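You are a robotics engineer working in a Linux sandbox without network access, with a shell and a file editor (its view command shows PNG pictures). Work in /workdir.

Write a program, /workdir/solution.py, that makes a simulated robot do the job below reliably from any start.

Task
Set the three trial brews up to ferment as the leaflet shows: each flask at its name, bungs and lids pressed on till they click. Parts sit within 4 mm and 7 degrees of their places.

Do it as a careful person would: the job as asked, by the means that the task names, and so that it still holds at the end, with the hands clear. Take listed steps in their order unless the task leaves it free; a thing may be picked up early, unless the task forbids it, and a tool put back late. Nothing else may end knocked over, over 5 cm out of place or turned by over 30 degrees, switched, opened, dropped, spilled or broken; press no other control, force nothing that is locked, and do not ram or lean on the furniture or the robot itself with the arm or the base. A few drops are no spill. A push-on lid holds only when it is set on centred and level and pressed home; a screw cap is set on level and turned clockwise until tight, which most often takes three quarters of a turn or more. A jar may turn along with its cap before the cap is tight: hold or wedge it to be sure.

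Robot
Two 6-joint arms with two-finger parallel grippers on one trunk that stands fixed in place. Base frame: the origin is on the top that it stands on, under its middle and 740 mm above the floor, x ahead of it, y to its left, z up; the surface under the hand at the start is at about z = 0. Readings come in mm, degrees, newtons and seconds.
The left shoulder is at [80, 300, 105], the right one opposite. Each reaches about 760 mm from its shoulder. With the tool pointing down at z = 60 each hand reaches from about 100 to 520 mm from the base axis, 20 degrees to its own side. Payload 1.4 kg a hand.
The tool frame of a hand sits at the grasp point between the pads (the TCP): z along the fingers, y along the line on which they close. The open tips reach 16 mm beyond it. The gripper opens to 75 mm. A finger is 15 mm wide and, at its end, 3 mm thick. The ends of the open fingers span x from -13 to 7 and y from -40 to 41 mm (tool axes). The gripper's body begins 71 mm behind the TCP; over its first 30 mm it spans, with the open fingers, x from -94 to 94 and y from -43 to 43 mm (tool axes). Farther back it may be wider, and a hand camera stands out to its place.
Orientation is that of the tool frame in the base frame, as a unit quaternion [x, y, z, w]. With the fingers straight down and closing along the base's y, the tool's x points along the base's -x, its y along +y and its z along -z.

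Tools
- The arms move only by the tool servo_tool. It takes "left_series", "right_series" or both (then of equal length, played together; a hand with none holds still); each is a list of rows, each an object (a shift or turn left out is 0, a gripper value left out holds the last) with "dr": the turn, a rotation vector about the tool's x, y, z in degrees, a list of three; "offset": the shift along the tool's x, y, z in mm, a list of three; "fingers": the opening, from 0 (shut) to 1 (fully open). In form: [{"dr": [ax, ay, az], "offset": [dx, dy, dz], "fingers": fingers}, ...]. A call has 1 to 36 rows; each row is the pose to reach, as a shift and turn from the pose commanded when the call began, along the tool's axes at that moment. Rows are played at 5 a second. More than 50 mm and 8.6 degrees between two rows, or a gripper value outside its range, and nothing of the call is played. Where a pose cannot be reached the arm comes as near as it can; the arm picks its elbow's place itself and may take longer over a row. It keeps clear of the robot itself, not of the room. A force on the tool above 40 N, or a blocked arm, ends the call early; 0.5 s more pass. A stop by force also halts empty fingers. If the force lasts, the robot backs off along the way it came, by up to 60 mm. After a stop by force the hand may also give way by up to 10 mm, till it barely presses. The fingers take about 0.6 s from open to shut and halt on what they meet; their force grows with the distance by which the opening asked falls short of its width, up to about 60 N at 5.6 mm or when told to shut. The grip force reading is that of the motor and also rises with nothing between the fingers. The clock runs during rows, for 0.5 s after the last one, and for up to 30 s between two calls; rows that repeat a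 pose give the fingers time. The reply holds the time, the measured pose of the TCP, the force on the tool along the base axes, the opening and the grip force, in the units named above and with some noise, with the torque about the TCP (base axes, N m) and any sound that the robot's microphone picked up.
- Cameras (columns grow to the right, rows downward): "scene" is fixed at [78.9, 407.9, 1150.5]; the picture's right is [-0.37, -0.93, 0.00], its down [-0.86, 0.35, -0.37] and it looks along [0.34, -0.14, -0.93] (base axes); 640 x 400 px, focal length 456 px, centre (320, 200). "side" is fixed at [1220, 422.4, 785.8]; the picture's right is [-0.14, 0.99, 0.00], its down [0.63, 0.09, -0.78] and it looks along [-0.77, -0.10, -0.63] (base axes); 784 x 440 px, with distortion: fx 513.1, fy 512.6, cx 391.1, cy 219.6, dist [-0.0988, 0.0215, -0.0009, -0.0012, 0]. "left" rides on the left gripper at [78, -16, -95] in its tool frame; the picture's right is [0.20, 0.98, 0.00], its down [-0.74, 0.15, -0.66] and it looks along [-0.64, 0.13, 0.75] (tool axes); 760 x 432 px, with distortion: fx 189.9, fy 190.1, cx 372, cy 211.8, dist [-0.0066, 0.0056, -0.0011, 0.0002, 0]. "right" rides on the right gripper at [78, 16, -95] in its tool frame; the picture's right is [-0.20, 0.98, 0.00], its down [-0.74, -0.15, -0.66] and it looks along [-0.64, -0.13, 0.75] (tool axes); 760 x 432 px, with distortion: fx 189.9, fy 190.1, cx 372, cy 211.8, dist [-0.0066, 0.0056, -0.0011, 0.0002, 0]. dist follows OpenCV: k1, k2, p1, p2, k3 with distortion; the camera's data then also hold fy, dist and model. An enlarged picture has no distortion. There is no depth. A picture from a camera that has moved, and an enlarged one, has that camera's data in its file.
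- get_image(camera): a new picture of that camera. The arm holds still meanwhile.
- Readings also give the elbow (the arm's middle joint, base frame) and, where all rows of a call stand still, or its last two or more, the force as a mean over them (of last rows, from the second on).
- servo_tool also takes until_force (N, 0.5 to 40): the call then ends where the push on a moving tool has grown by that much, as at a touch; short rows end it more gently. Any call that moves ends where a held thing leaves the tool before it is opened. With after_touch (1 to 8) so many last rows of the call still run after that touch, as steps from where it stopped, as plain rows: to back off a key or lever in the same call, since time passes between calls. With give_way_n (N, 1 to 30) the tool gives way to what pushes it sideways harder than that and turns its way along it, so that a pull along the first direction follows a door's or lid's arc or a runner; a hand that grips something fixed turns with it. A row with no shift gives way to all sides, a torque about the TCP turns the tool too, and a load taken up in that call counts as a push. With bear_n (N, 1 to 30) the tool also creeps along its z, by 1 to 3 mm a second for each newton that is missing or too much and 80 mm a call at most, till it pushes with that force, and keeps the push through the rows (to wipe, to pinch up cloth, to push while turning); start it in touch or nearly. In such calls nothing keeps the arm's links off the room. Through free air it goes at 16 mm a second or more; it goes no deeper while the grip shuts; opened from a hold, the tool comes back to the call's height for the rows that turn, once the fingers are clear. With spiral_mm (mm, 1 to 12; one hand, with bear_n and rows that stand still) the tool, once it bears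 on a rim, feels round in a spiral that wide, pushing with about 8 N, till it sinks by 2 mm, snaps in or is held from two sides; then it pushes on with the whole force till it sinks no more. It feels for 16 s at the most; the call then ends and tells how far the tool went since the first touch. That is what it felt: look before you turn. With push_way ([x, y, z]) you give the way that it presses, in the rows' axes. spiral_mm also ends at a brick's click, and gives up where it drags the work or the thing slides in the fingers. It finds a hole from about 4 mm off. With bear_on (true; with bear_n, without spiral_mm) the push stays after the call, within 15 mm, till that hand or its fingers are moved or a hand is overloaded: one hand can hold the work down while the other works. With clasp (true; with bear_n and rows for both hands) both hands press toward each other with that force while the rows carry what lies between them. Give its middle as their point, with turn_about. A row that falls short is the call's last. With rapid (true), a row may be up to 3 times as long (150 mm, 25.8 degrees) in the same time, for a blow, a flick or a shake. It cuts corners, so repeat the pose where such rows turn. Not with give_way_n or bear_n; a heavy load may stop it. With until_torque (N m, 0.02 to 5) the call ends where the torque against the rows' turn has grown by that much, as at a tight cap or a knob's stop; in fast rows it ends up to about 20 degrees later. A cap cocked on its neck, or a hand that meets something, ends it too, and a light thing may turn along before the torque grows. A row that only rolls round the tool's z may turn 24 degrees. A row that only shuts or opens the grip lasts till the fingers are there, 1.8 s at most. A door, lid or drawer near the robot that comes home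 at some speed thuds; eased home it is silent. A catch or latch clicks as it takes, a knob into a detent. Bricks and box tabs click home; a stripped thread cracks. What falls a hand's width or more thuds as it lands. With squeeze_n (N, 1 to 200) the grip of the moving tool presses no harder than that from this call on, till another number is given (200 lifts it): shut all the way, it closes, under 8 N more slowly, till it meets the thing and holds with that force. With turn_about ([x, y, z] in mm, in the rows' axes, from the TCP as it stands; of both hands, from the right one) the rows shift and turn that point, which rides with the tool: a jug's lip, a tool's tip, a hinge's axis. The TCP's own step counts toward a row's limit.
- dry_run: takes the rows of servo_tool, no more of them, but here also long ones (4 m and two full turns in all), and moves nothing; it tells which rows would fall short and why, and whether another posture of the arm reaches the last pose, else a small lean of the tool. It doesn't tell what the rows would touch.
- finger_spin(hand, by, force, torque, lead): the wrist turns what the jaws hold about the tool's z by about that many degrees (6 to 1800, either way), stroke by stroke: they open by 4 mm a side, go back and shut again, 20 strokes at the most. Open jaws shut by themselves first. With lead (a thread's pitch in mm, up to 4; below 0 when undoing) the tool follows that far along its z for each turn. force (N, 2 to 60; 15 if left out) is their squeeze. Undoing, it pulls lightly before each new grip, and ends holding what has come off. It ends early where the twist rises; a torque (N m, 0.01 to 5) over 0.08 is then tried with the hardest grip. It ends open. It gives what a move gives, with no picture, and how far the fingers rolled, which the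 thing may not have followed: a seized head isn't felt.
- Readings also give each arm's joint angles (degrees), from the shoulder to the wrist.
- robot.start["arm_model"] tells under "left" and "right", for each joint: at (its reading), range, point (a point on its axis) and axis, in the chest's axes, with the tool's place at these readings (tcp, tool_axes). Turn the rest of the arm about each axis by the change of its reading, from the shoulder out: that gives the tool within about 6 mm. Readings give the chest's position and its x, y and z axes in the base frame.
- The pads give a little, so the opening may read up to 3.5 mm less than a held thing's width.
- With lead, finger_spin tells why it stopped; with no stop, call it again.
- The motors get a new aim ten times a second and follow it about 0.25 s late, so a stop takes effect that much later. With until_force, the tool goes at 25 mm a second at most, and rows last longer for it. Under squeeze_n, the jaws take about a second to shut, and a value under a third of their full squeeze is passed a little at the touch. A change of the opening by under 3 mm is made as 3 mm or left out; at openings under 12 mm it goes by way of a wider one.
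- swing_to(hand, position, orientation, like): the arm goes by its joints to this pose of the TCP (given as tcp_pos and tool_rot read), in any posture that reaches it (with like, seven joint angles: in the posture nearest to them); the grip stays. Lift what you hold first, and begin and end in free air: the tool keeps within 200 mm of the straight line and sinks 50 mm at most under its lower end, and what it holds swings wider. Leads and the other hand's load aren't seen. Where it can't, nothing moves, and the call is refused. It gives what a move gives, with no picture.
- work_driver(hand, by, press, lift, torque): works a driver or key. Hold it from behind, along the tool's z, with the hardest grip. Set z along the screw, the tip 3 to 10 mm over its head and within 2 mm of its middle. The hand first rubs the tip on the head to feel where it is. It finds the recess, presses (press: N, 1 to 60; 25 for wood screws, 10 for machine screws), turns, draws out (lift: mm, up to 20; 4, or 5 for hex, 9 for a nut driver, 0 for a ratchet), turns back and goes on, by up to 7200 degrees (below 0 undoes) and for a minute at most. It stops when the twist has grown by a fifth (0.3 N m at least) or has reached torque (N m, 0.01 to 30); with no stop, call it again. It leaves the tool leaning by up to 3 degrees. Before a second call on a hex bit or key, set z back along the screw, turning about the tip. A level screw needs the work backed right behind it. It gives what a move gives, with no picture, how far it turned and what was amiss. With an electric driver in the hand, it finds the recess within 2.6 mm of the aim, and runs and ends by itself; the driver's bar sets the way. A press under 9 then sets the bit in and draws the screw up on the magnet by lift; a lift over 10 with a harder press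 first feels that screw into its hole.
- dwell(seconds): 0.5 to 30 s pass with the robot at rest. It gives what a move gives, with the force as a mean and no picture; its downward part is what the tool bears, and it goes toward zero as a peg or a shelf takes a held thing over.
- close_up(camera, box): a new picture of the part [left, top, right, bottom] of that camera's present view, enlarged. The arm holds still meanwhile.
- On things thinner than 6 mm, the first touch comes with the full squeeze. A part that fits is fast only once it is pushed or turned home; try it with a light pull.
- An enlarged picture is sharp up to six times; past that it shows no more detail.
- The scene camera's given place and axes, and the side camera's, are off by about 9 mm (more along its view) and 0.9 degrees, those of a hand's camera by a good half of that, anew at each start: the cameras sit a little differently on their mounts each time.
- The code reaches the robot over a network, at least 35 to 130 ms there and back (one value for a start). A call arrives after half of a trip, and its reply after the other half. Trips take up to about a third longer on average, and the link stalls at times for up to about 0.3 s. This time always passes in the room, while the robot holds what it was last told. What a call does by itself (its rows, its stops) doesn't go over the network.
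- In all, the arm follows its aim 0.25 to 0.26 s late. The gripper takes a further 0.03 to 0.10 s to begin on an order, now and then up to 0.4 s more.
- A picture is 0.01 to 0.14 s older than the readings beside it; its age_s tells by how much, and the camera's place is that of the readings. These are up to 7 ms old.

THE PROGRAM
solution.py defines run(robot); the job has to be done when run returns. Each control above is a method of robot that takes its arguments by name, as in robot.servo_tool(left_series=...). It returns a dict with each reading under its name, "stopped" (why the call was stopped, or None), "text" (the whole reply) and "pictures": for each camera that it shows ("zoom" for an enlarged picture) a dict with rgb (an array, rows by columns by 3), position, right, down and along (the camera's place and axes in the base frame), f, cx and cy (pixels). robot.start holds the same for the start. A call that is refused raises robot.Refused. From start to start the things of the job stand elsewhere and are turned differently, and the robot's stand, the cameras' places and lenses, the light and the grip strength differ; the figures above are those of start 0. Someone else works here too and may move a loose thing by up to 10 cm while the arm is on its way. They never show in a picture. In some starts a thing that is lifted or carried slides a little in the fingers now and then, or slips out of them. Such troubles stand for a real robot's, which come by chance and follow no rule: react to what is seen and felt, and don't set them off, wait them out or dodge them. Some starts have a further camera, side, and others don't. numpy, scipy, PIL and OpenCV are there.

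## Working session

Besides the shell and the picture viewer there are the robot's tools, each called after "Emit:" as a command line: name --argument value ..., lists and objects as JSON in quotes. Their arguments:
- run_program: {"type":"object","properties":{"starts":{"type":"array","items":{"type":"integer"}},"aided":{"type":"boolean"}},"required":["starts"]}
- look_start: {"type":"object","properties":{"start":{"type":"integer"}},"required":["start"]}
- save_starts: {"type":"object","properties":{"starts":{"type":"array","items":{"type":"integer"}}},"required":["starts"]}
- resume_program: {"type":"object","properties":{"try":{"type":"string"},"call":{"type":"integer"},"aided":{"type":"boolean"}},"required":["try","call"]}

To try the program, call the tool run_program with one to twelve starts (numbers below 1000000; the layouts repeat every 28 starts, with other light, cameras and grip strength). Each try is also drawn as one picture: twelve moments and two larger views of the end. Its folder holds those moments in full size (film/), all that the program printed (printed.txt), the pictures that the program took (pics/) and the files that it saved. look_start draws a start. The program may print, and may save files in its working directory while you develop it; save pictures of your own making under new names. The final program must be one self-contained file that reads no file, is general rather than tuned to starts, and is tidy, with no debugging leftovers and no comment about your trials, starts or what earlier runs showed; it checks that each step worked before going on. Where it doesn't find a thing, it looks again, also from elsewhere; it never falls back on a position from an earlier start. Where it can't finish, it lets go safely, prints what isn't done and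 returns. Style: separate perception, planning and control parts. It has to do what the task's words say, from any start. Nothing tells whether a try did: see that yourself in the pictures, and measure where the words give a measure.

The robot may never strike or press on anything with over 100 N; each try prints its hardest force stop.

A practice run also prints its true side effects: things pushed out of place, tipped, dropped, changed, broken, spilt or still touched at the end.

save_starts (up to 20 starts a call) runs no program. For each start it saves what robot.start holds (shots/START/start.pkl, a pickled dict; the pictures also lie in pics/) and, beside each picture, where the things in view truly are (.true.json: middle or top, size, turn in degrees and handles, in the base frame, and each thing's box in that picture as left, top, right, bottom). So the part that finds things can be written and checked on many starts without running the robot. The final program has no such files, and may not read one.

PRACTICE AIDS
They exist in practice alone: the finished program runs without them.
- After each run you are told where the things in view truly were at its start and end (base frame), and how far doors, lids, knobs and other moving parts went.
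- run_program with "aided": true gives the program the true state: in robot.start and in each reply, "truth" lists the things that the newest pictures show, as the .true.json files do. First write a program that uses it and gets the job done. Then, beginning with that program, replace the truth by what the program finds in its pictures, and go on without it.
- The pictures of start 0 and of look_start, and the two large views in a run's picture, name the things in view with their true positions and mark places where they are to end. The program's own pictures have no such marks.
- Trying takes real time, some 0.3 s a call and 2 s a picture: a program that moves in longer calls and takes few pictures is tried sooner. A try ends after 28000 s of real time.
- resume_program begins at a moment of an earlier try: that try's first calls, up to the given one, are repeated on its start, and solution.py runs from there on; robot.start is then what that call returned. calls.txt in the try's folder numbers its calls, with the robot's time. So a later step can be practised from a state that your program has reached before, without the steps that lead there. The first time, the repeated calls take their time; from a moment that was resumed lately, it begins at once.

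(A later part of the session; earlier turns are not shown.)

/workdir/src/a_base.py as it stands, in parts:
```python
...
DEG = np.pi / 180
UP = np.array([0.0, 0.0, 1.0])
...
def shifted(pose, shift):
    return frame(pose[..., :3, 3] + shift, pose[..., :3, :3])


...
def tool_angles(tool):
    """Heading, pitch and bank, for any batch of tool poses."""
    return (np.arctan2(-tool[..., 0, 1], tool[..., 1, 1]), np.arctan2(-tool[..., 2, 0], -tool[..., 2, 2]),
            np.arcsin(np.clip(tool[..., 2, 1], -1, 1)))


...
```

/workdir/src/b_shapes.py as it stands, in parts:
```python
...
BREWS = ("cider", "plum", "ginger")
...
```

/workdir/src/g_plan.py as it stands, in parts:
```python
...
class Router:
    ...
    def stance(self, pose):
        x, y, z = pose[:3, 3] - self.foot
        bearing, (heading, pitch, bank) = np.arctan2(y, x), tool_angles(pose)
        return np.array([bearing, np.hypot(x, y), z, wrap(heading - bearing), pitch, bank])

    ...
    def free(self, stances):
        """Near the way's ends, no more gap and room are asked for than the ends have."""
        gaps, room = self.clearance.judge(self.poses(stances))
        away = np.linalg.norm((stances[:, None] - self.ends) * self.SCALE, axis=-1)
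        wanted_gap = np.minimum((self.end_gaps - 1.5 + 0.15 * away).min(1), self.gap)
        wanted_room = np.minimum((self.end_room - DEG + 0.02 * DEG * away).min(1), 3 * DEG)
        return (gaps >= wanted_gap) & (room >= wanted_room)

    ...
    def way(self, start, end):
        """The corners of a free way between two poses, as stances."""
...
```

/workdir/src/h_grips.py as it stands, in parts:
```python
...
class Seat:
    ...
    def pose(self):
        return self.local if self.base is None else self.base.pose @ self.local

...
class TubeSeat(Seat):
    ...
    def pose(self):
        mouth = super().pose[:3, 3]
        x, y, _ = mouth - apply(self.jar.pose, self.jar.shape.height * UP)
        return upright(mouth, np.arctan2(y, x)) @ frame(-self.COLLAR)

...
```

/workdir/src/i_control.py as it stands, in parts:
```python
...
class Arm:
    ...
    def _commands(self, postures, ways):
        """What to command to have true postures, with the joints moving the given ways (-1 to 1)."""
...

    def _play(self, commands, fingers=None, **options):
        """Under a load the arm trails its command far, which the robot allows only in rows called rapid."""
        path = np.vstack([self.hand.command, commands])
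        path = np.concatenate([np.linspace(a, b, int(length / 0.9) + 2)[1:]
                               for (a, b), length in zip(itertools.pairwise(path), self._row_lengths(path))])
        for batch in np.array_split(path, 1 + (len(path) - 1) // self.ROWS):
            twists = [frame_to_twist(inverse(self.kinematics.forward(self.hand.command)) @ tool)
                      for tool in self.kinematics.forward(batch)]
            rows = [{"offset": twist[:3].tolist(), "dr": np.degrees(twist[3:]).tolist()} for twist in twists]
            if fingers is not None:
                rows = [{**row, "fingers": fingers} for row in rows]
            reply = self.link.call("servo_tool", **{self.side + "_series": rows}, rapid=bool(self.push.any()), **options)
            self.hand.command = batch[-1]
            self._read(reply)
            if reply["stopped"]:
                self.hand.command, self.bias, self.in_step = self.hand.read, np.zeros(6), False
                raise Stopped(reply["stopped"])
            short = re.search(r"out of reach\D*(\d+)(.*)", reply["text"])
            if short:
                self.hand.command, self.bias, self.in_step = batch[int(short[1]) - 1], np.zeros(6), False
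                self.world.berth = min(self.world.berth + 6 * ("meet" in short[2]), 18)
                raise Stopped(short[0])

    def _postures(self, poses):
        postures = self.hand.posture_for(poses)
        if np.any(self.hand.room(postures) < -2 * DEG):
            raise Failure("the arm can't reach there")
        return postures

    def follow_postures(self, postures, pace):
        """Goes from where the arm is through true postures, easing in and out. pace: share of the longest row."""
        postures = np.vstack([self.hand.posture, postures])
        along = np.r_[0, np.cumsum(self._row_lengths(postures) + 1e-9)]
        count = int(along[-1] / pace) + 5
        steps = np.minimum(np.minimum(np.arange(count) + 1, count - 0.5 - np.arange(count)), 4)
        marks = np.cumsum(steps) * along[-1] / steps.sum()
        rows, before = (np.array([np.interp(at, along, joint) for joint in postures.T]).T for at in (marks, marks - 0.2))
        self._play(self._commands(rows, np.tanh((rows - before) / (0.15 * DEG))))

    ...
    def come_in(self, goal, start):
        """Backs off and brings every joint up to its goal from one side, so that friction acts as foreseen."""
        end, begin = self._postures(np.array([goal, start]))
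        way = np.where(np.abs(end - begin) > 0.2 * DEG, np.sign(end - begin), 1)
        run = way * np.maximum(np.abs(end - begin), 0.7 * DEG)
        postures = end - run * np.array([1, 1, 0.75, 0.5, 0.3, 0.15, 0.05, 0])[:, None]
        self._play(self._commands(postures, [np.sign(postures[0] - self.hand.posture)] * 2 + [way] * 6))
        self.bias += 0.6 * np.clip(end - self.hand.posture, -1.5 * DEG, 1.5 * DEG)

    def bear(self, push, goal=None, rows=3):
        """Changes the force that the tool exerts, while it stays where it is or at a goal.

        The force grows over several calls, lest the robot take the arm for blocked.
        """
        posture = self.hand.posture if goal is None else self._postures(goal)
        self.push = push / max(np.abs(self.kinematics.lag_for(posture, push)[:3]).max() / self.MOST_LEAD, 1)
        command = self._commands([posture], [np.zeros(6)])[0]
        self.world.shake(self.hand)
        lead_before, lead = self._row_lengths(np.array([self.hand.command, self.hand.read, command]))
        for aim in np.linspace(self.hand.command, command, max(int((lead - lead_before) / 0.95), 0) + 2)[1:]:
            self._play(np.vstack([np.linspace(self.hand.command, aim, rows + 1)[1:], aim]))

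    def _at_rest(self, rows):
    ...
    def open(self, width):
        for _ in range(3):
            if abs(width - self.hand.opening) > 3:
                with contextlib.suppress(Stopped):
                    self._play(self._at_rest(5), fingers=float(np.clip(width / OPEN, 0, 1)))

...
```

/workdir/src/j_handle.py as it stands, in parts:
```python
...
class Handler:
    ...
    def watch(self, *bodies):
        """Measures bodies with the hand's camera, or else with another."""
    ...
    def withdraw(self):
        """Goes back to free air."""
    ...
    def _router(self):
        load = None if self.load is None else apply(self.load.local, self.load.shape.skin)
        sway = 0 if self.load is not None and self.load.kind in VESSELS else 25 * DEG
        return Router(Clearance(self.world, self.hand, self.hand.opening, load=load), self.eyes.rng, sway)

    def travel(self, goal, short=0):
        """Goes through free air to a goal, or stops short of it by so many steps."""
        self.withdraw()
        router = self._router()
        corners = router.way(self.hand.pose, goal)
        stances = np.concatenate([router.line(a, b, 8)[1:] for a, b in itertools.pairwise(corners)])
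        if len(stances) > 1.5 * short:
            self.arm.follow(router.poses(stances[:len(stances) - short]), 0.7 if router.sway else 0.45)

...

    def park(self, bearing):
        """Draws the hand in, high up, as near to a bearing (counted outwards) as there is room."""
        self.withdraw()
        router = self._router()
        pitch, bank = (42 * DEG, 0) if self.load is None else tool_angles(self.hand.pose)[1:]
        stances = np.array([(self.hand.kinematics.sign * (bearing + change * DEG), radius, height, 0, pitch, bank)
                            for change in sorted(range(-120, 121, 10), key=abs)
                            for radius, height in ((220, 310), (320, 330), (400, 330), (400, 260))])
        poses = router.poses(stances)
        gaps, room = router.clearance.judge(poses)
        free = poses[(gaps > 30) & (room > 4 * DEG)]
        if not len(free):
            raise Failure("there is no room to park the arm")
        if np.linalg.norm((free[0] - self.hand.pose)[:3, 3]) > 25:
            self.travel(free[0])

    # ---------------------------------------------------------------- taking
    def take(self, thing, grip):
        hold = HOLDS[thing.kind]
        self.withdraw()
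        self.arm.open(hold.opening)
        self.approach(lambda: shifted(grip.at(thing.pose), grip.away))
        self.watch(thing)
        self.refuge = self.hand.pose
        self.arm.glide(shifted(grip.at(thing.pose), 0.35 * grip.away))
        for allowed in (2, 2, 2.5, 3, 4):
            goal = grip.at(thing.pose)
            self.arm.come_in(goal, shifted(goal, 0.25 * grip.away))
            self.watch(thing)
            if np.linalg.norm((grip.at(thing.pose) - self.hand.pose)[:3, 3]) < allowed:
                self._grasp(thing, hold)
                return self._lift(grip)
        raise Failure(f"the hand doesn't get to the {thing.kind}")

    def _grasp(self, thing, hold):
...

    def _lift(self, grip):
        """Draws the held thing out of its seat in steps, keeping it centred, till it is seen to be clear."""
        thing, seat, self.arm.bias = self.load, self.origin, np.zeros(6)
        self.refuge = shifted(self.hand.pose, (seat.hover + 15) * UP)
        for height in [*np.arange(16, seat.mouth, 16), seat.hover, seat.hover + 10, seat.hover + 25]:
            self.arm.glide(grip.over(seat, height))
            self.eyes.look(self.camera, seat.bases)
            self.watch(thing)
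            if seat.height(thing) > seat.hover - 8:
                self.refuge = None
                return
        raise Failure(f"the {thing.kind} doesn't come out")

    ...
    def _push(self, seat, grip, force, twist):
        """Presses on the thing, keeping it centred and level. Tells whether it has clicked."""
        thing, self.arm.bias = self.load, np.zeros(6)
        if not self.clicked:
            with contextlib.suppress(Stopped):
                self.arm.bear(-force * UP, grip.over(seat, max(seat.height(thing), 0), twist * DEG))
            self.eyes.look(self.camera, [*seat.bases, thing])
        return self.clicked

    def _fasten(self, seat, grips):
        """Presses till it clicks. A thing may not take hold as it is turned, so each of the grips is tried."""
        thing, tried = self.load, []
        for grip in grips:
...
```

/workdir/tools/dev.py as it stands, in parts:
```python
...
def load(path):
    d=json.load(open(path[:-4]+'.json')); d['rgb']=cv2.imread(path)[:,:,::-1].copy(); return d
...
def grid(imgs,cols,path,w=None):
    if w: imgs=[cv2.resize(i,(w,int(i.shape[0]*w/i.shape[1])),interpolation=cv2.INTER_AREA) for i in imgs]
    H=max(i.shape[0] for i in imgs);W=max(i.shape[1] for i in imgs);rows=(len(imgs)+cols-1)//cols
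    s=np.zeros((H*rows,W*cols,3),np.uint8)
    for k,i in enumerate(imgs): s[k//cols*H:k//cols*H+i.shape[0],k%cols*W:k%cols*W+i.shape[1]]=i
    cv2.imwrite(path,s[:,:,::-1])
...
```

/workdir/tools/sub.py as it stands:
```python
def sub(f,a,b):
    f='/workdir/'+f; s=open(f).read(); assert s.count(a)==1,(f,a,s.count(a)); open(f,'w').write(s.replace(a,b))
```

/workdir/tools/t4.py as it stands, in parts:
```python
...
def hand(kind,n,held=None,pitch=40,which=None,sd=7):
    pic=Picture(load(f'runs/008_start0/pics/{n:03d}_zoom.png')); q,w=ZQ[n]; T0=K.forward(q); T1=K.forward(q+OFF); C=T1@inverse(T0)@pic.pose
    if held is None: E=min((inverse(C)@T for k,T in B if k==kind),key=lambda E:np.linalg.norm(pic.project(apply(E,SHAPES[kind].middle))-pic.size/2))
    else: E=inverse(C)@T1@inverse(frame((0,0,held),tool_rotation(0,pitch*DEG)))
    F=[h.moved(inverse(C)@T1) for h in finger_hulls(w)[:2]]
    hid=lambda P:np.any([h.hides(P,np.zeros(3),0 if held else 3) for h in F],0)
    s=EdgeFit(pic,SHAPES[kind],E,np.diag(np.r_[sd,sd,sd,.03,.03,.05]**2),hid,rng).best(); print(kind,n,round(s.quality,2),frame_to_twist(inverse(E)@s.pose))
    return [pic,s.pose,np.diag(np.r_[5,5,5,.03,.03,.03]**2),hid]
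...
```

Emit:
resume_program --try "runs/050_start7" --call 111

```text
start 7: the program ran to its end; ended at 154 s after 22 calls; force stops 0; side effects: tb flask is still touched; picture: runs/052_start7/film.png
truly, at the start (base frame, mm): flask stand middle [423.0, 269.0, 12.0], turned -139.0 degrees; cider flask middle [617.0, 469.0, 78.0], turned -120.0 degrees; plum wine flask middle [785.0, 401.0, 78.0], turned -116.0 degrees; ginger beer flask middle [745.0, 582.0, 78.0], turned -157.0 degrees; catch jar middle [675.0, 251.0, 58.0], turned -143.0 degrees; airlock cup middle [389.0, 19.0, 52.0], turned -113.0 degrees; airlock float middle [174.0, 215.0, 15.0], turned -165.0 degrees; airlock cup middle [362.0, -46.0, 52.0], turned -113.0 degrees; airlock float middle [149.0, 122.0, 15.0], turned -172.0 degrees; blow-off tube middle [377.0, -133.0, 88.0], turned 157.0 degrees; bored bung middle [290.0, 61.0, 14.0], turned -127.0 degrees; bored bung middle [206.0, -10.0, 14.0], turned -111.0 degrees; bored bung middle [164.0, -111.0, 14.0], turned -125.0 degrees; airlock lid middle [232.0, 111.0, 6.0], turned -114.0 degrees; airlock lid middle [156.0, 40.0, 6.0], turned -144.0 degrees; airlock holder middle [360.0, -50.0, 35.0], turned -113.0 degrees
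truly, at the end (base frame, mm): flask stand middle [423.0, 269.0, 12.0], turned -139.0 degrees; cider flask middle [617.0, 469.0, 78.0], turned -120.0 degrees; plum wine flask middle [785.0, 401.0, 78.0], turned -116.0 degrees; ginger beer flask middle [743.0, 587.0, 78.0], turned -156.0 degrees; catch jar middle [308.0, 163.0, 66.0], turned -161.0 degrees; airlock cup middle [389.0, 19.0, 52.0], turned -113.0 degrees; airlock float middle [174.0, 215.0, 15.0], turned -165.0 degrees; airlock cup middle [362.0, -46.0, 52.0], turned -113.0 degrees; airlock float middle [149.0, 122.0, 15.0], turned -172.0 degrees; blow-off tube middle [377.0, -133.0, 88.0], turned 157.0 degrees; bored bung middle [290.0, 61.0, 14.0], turned -127.0 degrees; bored bung middle [206.0, -10.0, 14.0], turned -111.0 degrees; bored bung middle [164.0, -111.0, 14.0], turned -125.0 degrees; airlock lid middle [232.0, 111.0, 6.0], turned -114.0 degrees; airlock lid middle [156.0, 40.0, 6.0], turned -144.0 degrees; airlock holder middle [360.0, -50.0, 35.0], turned -113.0 degrees
plain 5.6 4 0 ok lead 80 [6.1, 3.9, -5.4]
rapid 5.6 4 0 in row 4 ( lead 84 [-0.4, 0.7, 0.8]
long 5.6 3 10 in row 13  lead 84 [-0.4, 0.3, -0.5]
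longrapid 5.6 3 10 in row 13  lead 84 [-1.6, 0.0, -0.4]
giveway 5.6 3 3 in row 6 ( lead 84 [-0.8, 0.0, 0.0]
both 5.6 3 4 in row 7 ( lead 84 [-0.7, 0.1, -0.5]
wiggle 5.6 3 4 ok lead 80 [-7.4, -3.1, -5.8]
wigglerapid 5.6 3 4 in row 7 ( lead 84 [-1.0, -0.5, 0.3]
torque 5.6 3 3 in row 6 ( lead 84 [-1.2, 0.0, 0.3]
down -5.6 3 3 ok lead 80 [1.9, 1.7, 5.9]
down -7 3 3 in row 6 ( lead 104 [2.6, 0.7, -0.2]
down -9 3 3 in row 6 ( lead 133 [-0.6, -0.5, 0.8]
```

```bash
cd /workdir && cat > /tmp/ed.py <<'EOF'
exec(open('tools/sub.py').read())
sub('src/i_control.py','''        """Under a load the arm trails its command far, which the robot allows only in rows called rapid."""
''','')
sub('src/i_control.py',', rapid=bool(self.push.any()), **options)',', **options)')
sub('src/i_control.py','''    def _postures(self, poses):''','''    def _move(self, postures, ways):
        """An arm that ends a call far from its command counts as blocked, so under a load the lead that
        overcame friction is taken back at the end."""
        if self.push[2] > 0:
            postures, ways = [*postures, postures[-1], postures[-1]], [*ways, ways[-1], 0]
        self._play(self._commands(postures, ways))

    def _postures(self, poses):''')
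sub('src/i_control.py','''        count = int(along[-1] / pace) + 5
''','''        count = int(along[-1] / pace) + 5
        if self.push[2] > 0:
            count = min(count, max(self.ROWS - 6, int(along[-1] / 0.8)))
''')
sub('src/i_control.py','self._play(self._commands(rows, np.tanh((rows - before) / (0.15 * DEG))))','self._move(rows, np.tanh((rows - before) / (0.15 * DEG)))')
sub('src/i_control.py','self._play(self._commands(postures, [np.sign(postures[0] - self.hand.posture)] * 2 + [way] * 6))','self._move(postures, [np.sign(postures[0] - self.hand.posture)] * 2 + [way] * 6)')
sub('src/i_control.py','''        for aim in np.linspace(self.hand.command, command, max(int((lead - lead_before) / 0.95), 0) + 2)[1:]:
            self._play(np.vstack([np.linspace(self.hand.command, aim, rows + 1)[1:], aim]))
''','''        with contextlib.suppress(Stopped):
            for aim in np.linspace(self.hand.command, command, max(int((lead - lead_before) / 0.95), 0) + 2)[1:-1]:
                self._ramp(aim, rows)
        self._ramp(command, rows)

    def _ramp(self, command, rows):
        self._play(np.vstack([np.linspace(self.hand.command, command, rows + 1)[1:], command]))
''')
sub('src/j_handle.py','''    def travel(self, goal, short=0):
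        """Goes through free air to a goal, or stops short of it by so many steps."""
        self.withdraw()
        router = self._router()
        corners = router.way(self.hand.pose, goal)
''','''    def travel(self, goal, short=0, lift=0):
        """Goes through free air to a goal, or stops short of it by so many steps; first straight up by lift."""
        self.withdraw()
        router = self._router()
        corners = [router.stance(self.hand.pose)] * bool(lift) + [*router.way(shifted(self.hand.pose, lift * UP), goal)]
''')
sub('src/j_handle.py','''    def park(self, bearing):''','''    def park(self, bearing, lift=0):''')
sub('src/j_handle.py','''            self.travel(free[0])
''','''            self.travel(free[0], lift=lift)
''')
sub('src/j_handle.py','''                self._grasp(thing, hold)
                return self._lift(grip)
''','''                self._grasp(thing, hold)
                return self._draw_in() if thing.kind in BREWS and not self.origin.base else self._lift(grip)
''')
sub('src/j_handle.py','''    def _lift(self, grip):''','''    def _draw_in(self):
        """Lifts a heavy thing and brings it nearer at one go, since the arm can't rest with it far out."""
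        x, y, _ = self.hand.pose[:3, 3] - self.hand.kinematics.base
        self.refuge = None
        self.park(self.hand.kinematics.sign * np.arctan2(y, x), lift=self.origin.hover + 6)
        self.watch(self.load)

    def _lift(self, grip):''')
sub('src/j_handle.py','''        pitch, bank = (42 * DEG, 0) if self.load is None else tool_angles(self.hand.pose)[1:]
        stances = np.array([(self.hand.kinematics.sign * (bearing + change * DEG), radius, height, 0, pitch, bank)
                            for change in sorted(range(-120, 121, 10), key=abs)
                            for radius, height in ((220, 310), (320, 330), (400, 330), (400, 260))])
''','''        spots, lean = [(220, 310), (320, 330), (400, 330), (400, 260)], (42 * DEG, 0)
        if self.load is not None:
            spots, lean = [(460, 230), (460, 290), (460, 350), *spots[::-1]], tool_angles(self.hand.pose)[1:]
        stances = np.array([(self.hand.kinematics.sign * (bearing + change * DEG), *spot, 0, *lean)
                            for change in sorted(range(-120, 121, 10), key=abs) for spot in spots])
''')
sub('src/j_handle.py','if np.linalg.norm((free[0] - self.hand.pose)[:3, 3]) > 25:','if lift or np.linalg.norm((free[0] - self.hand.pose)[:3, 3]) > 25:')
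EOF
python3 /tmp/ed.py; grep -E "fit (cider|plum|ginger)|missing" runs/050_start1/log.txt | cut -c1-120 | head -14;  grep -E "FAIL|park" runs/050_start1/log.txt | cut -c1-100 | head -5
```

```text
 [32] fit plum [193. 373.] (0.15, 188)
 [33] fit plum [311. 729.] (0.76, 199)
 [34] fit cider [ 284. -353.] (0.08, 230)
 [35] fit cider [ 184. -375.] (0.07, 226)
 [36] fit cider [ 341. -357.] (0.05, 144)
 [37] fit cider [ 549. -347.] (0.09, 234)
 [38] fit ginger [127. 627.] (0.73, 181)
 missing ['stand', 'holder', 'cider', 'cup', 'tube']
 [46] fit cider [ 561. -362.] (0.09, 234)
 [47] fit cider [ 139. -394.] (0.06, 162)
 missing ['stand', 'cider']
 [57] fit cider [ 262. -369.] (0.07, 225)
 [58] fit cider [ 173. -391.] (0.08, 223)
 [59] fit cider [ 554. -364.] (0.09, 230)
 [38 t14] park L 1.22
 [39 t25] park R -0.52
 [52 t27] park L -0.52
 [53 t37] park R 0.52
 [62 t41] park L 0.44
```

```bash
cd /workdir && python3 - <<'EOF'
exec(open('tools/dev.py').read())
fs=sorted(glob.glob('runs/050_start1/pics/*scene.png')); print(len(fs))
ims=[cv2.resize(load(f)['rgb'][170:330,160:400],None,fx=2.5,fy=2.5,interpolation=cv2.INTER_CUBIC) for f in (fs[3],fs[4],fs[5],fs[6])]
grid(ims,2,'/tmp/m.png')
EOF
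```

```text
13
```

View /tmp/m.png

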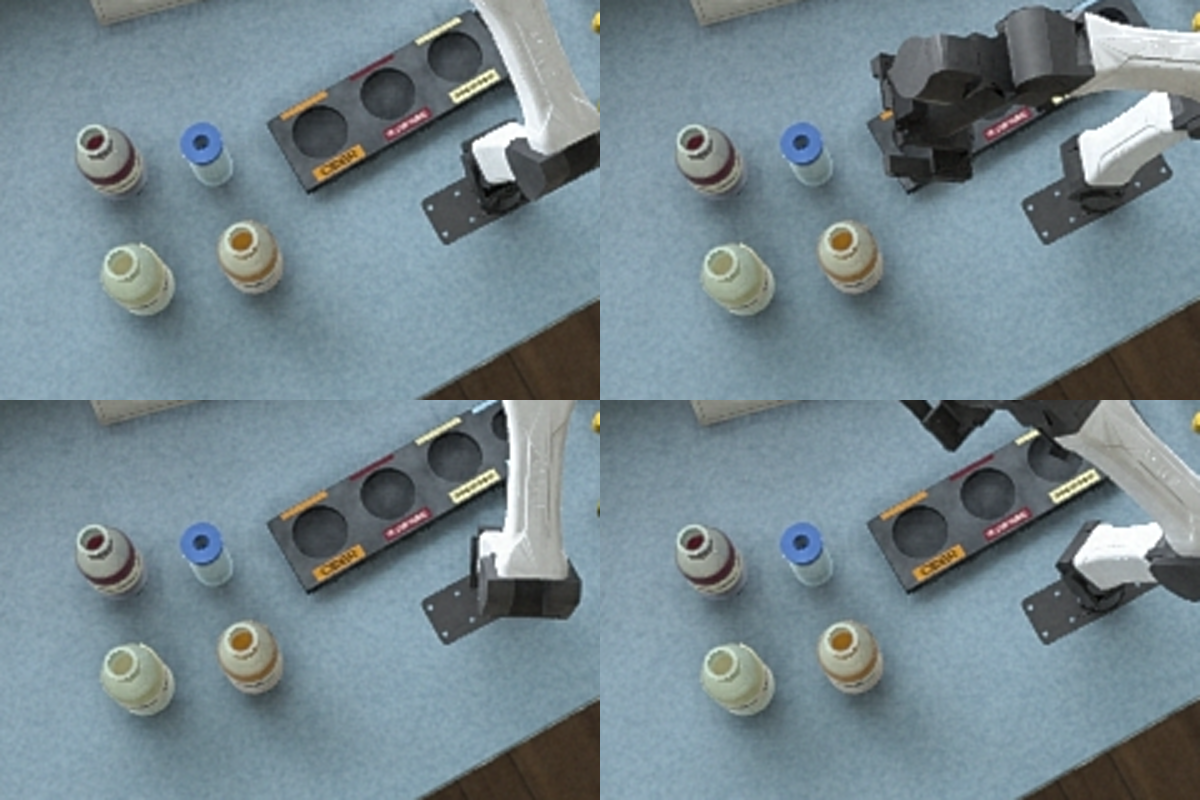

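```bash
cd /workdir; ls; wc -l src/*; ls runs | tail -20; cat tools/build.sh
```

```text
__pycache__
out
pics
runs
shots
solution.py
src
start0
tools
   226 src/a_base.py
   395 src/b_shapes.py
   197 src/c_edges.py
   225 src/d_world.py
   237 src/e_eyes.py
   244 src/f_find.py
   216 src/g_plan.py
   300 src/h_grips.py
   178 src/i_control.py
   303 src/j_handle.py
   205 src/k_task.py
  2726 total
043_start0
044_start0
045_start1
045_start2
045_start6
045_start8
046_start2
047_start2
048_start2
049_start3
050_start1
050_start12
050_start14
050_start3
050_start4
050_start5
050_start7
050_start9
051_start7
052_start7
#!/bin/bash
# build.sh final | build.sh STOP [RESUME [extra.py]]
cd /workdir
cat src/[a-y]_*.py > solution.py
if [ "$1" != final ]; then
  printf '\nSTOP=%s; RESUME="%s"; EXTRA=None\n' "${1:-None}" "$2" >> solution.py
  cat tools/debug.py $3 >> solution.py
fi
python3 -m py_compile solution.py
```

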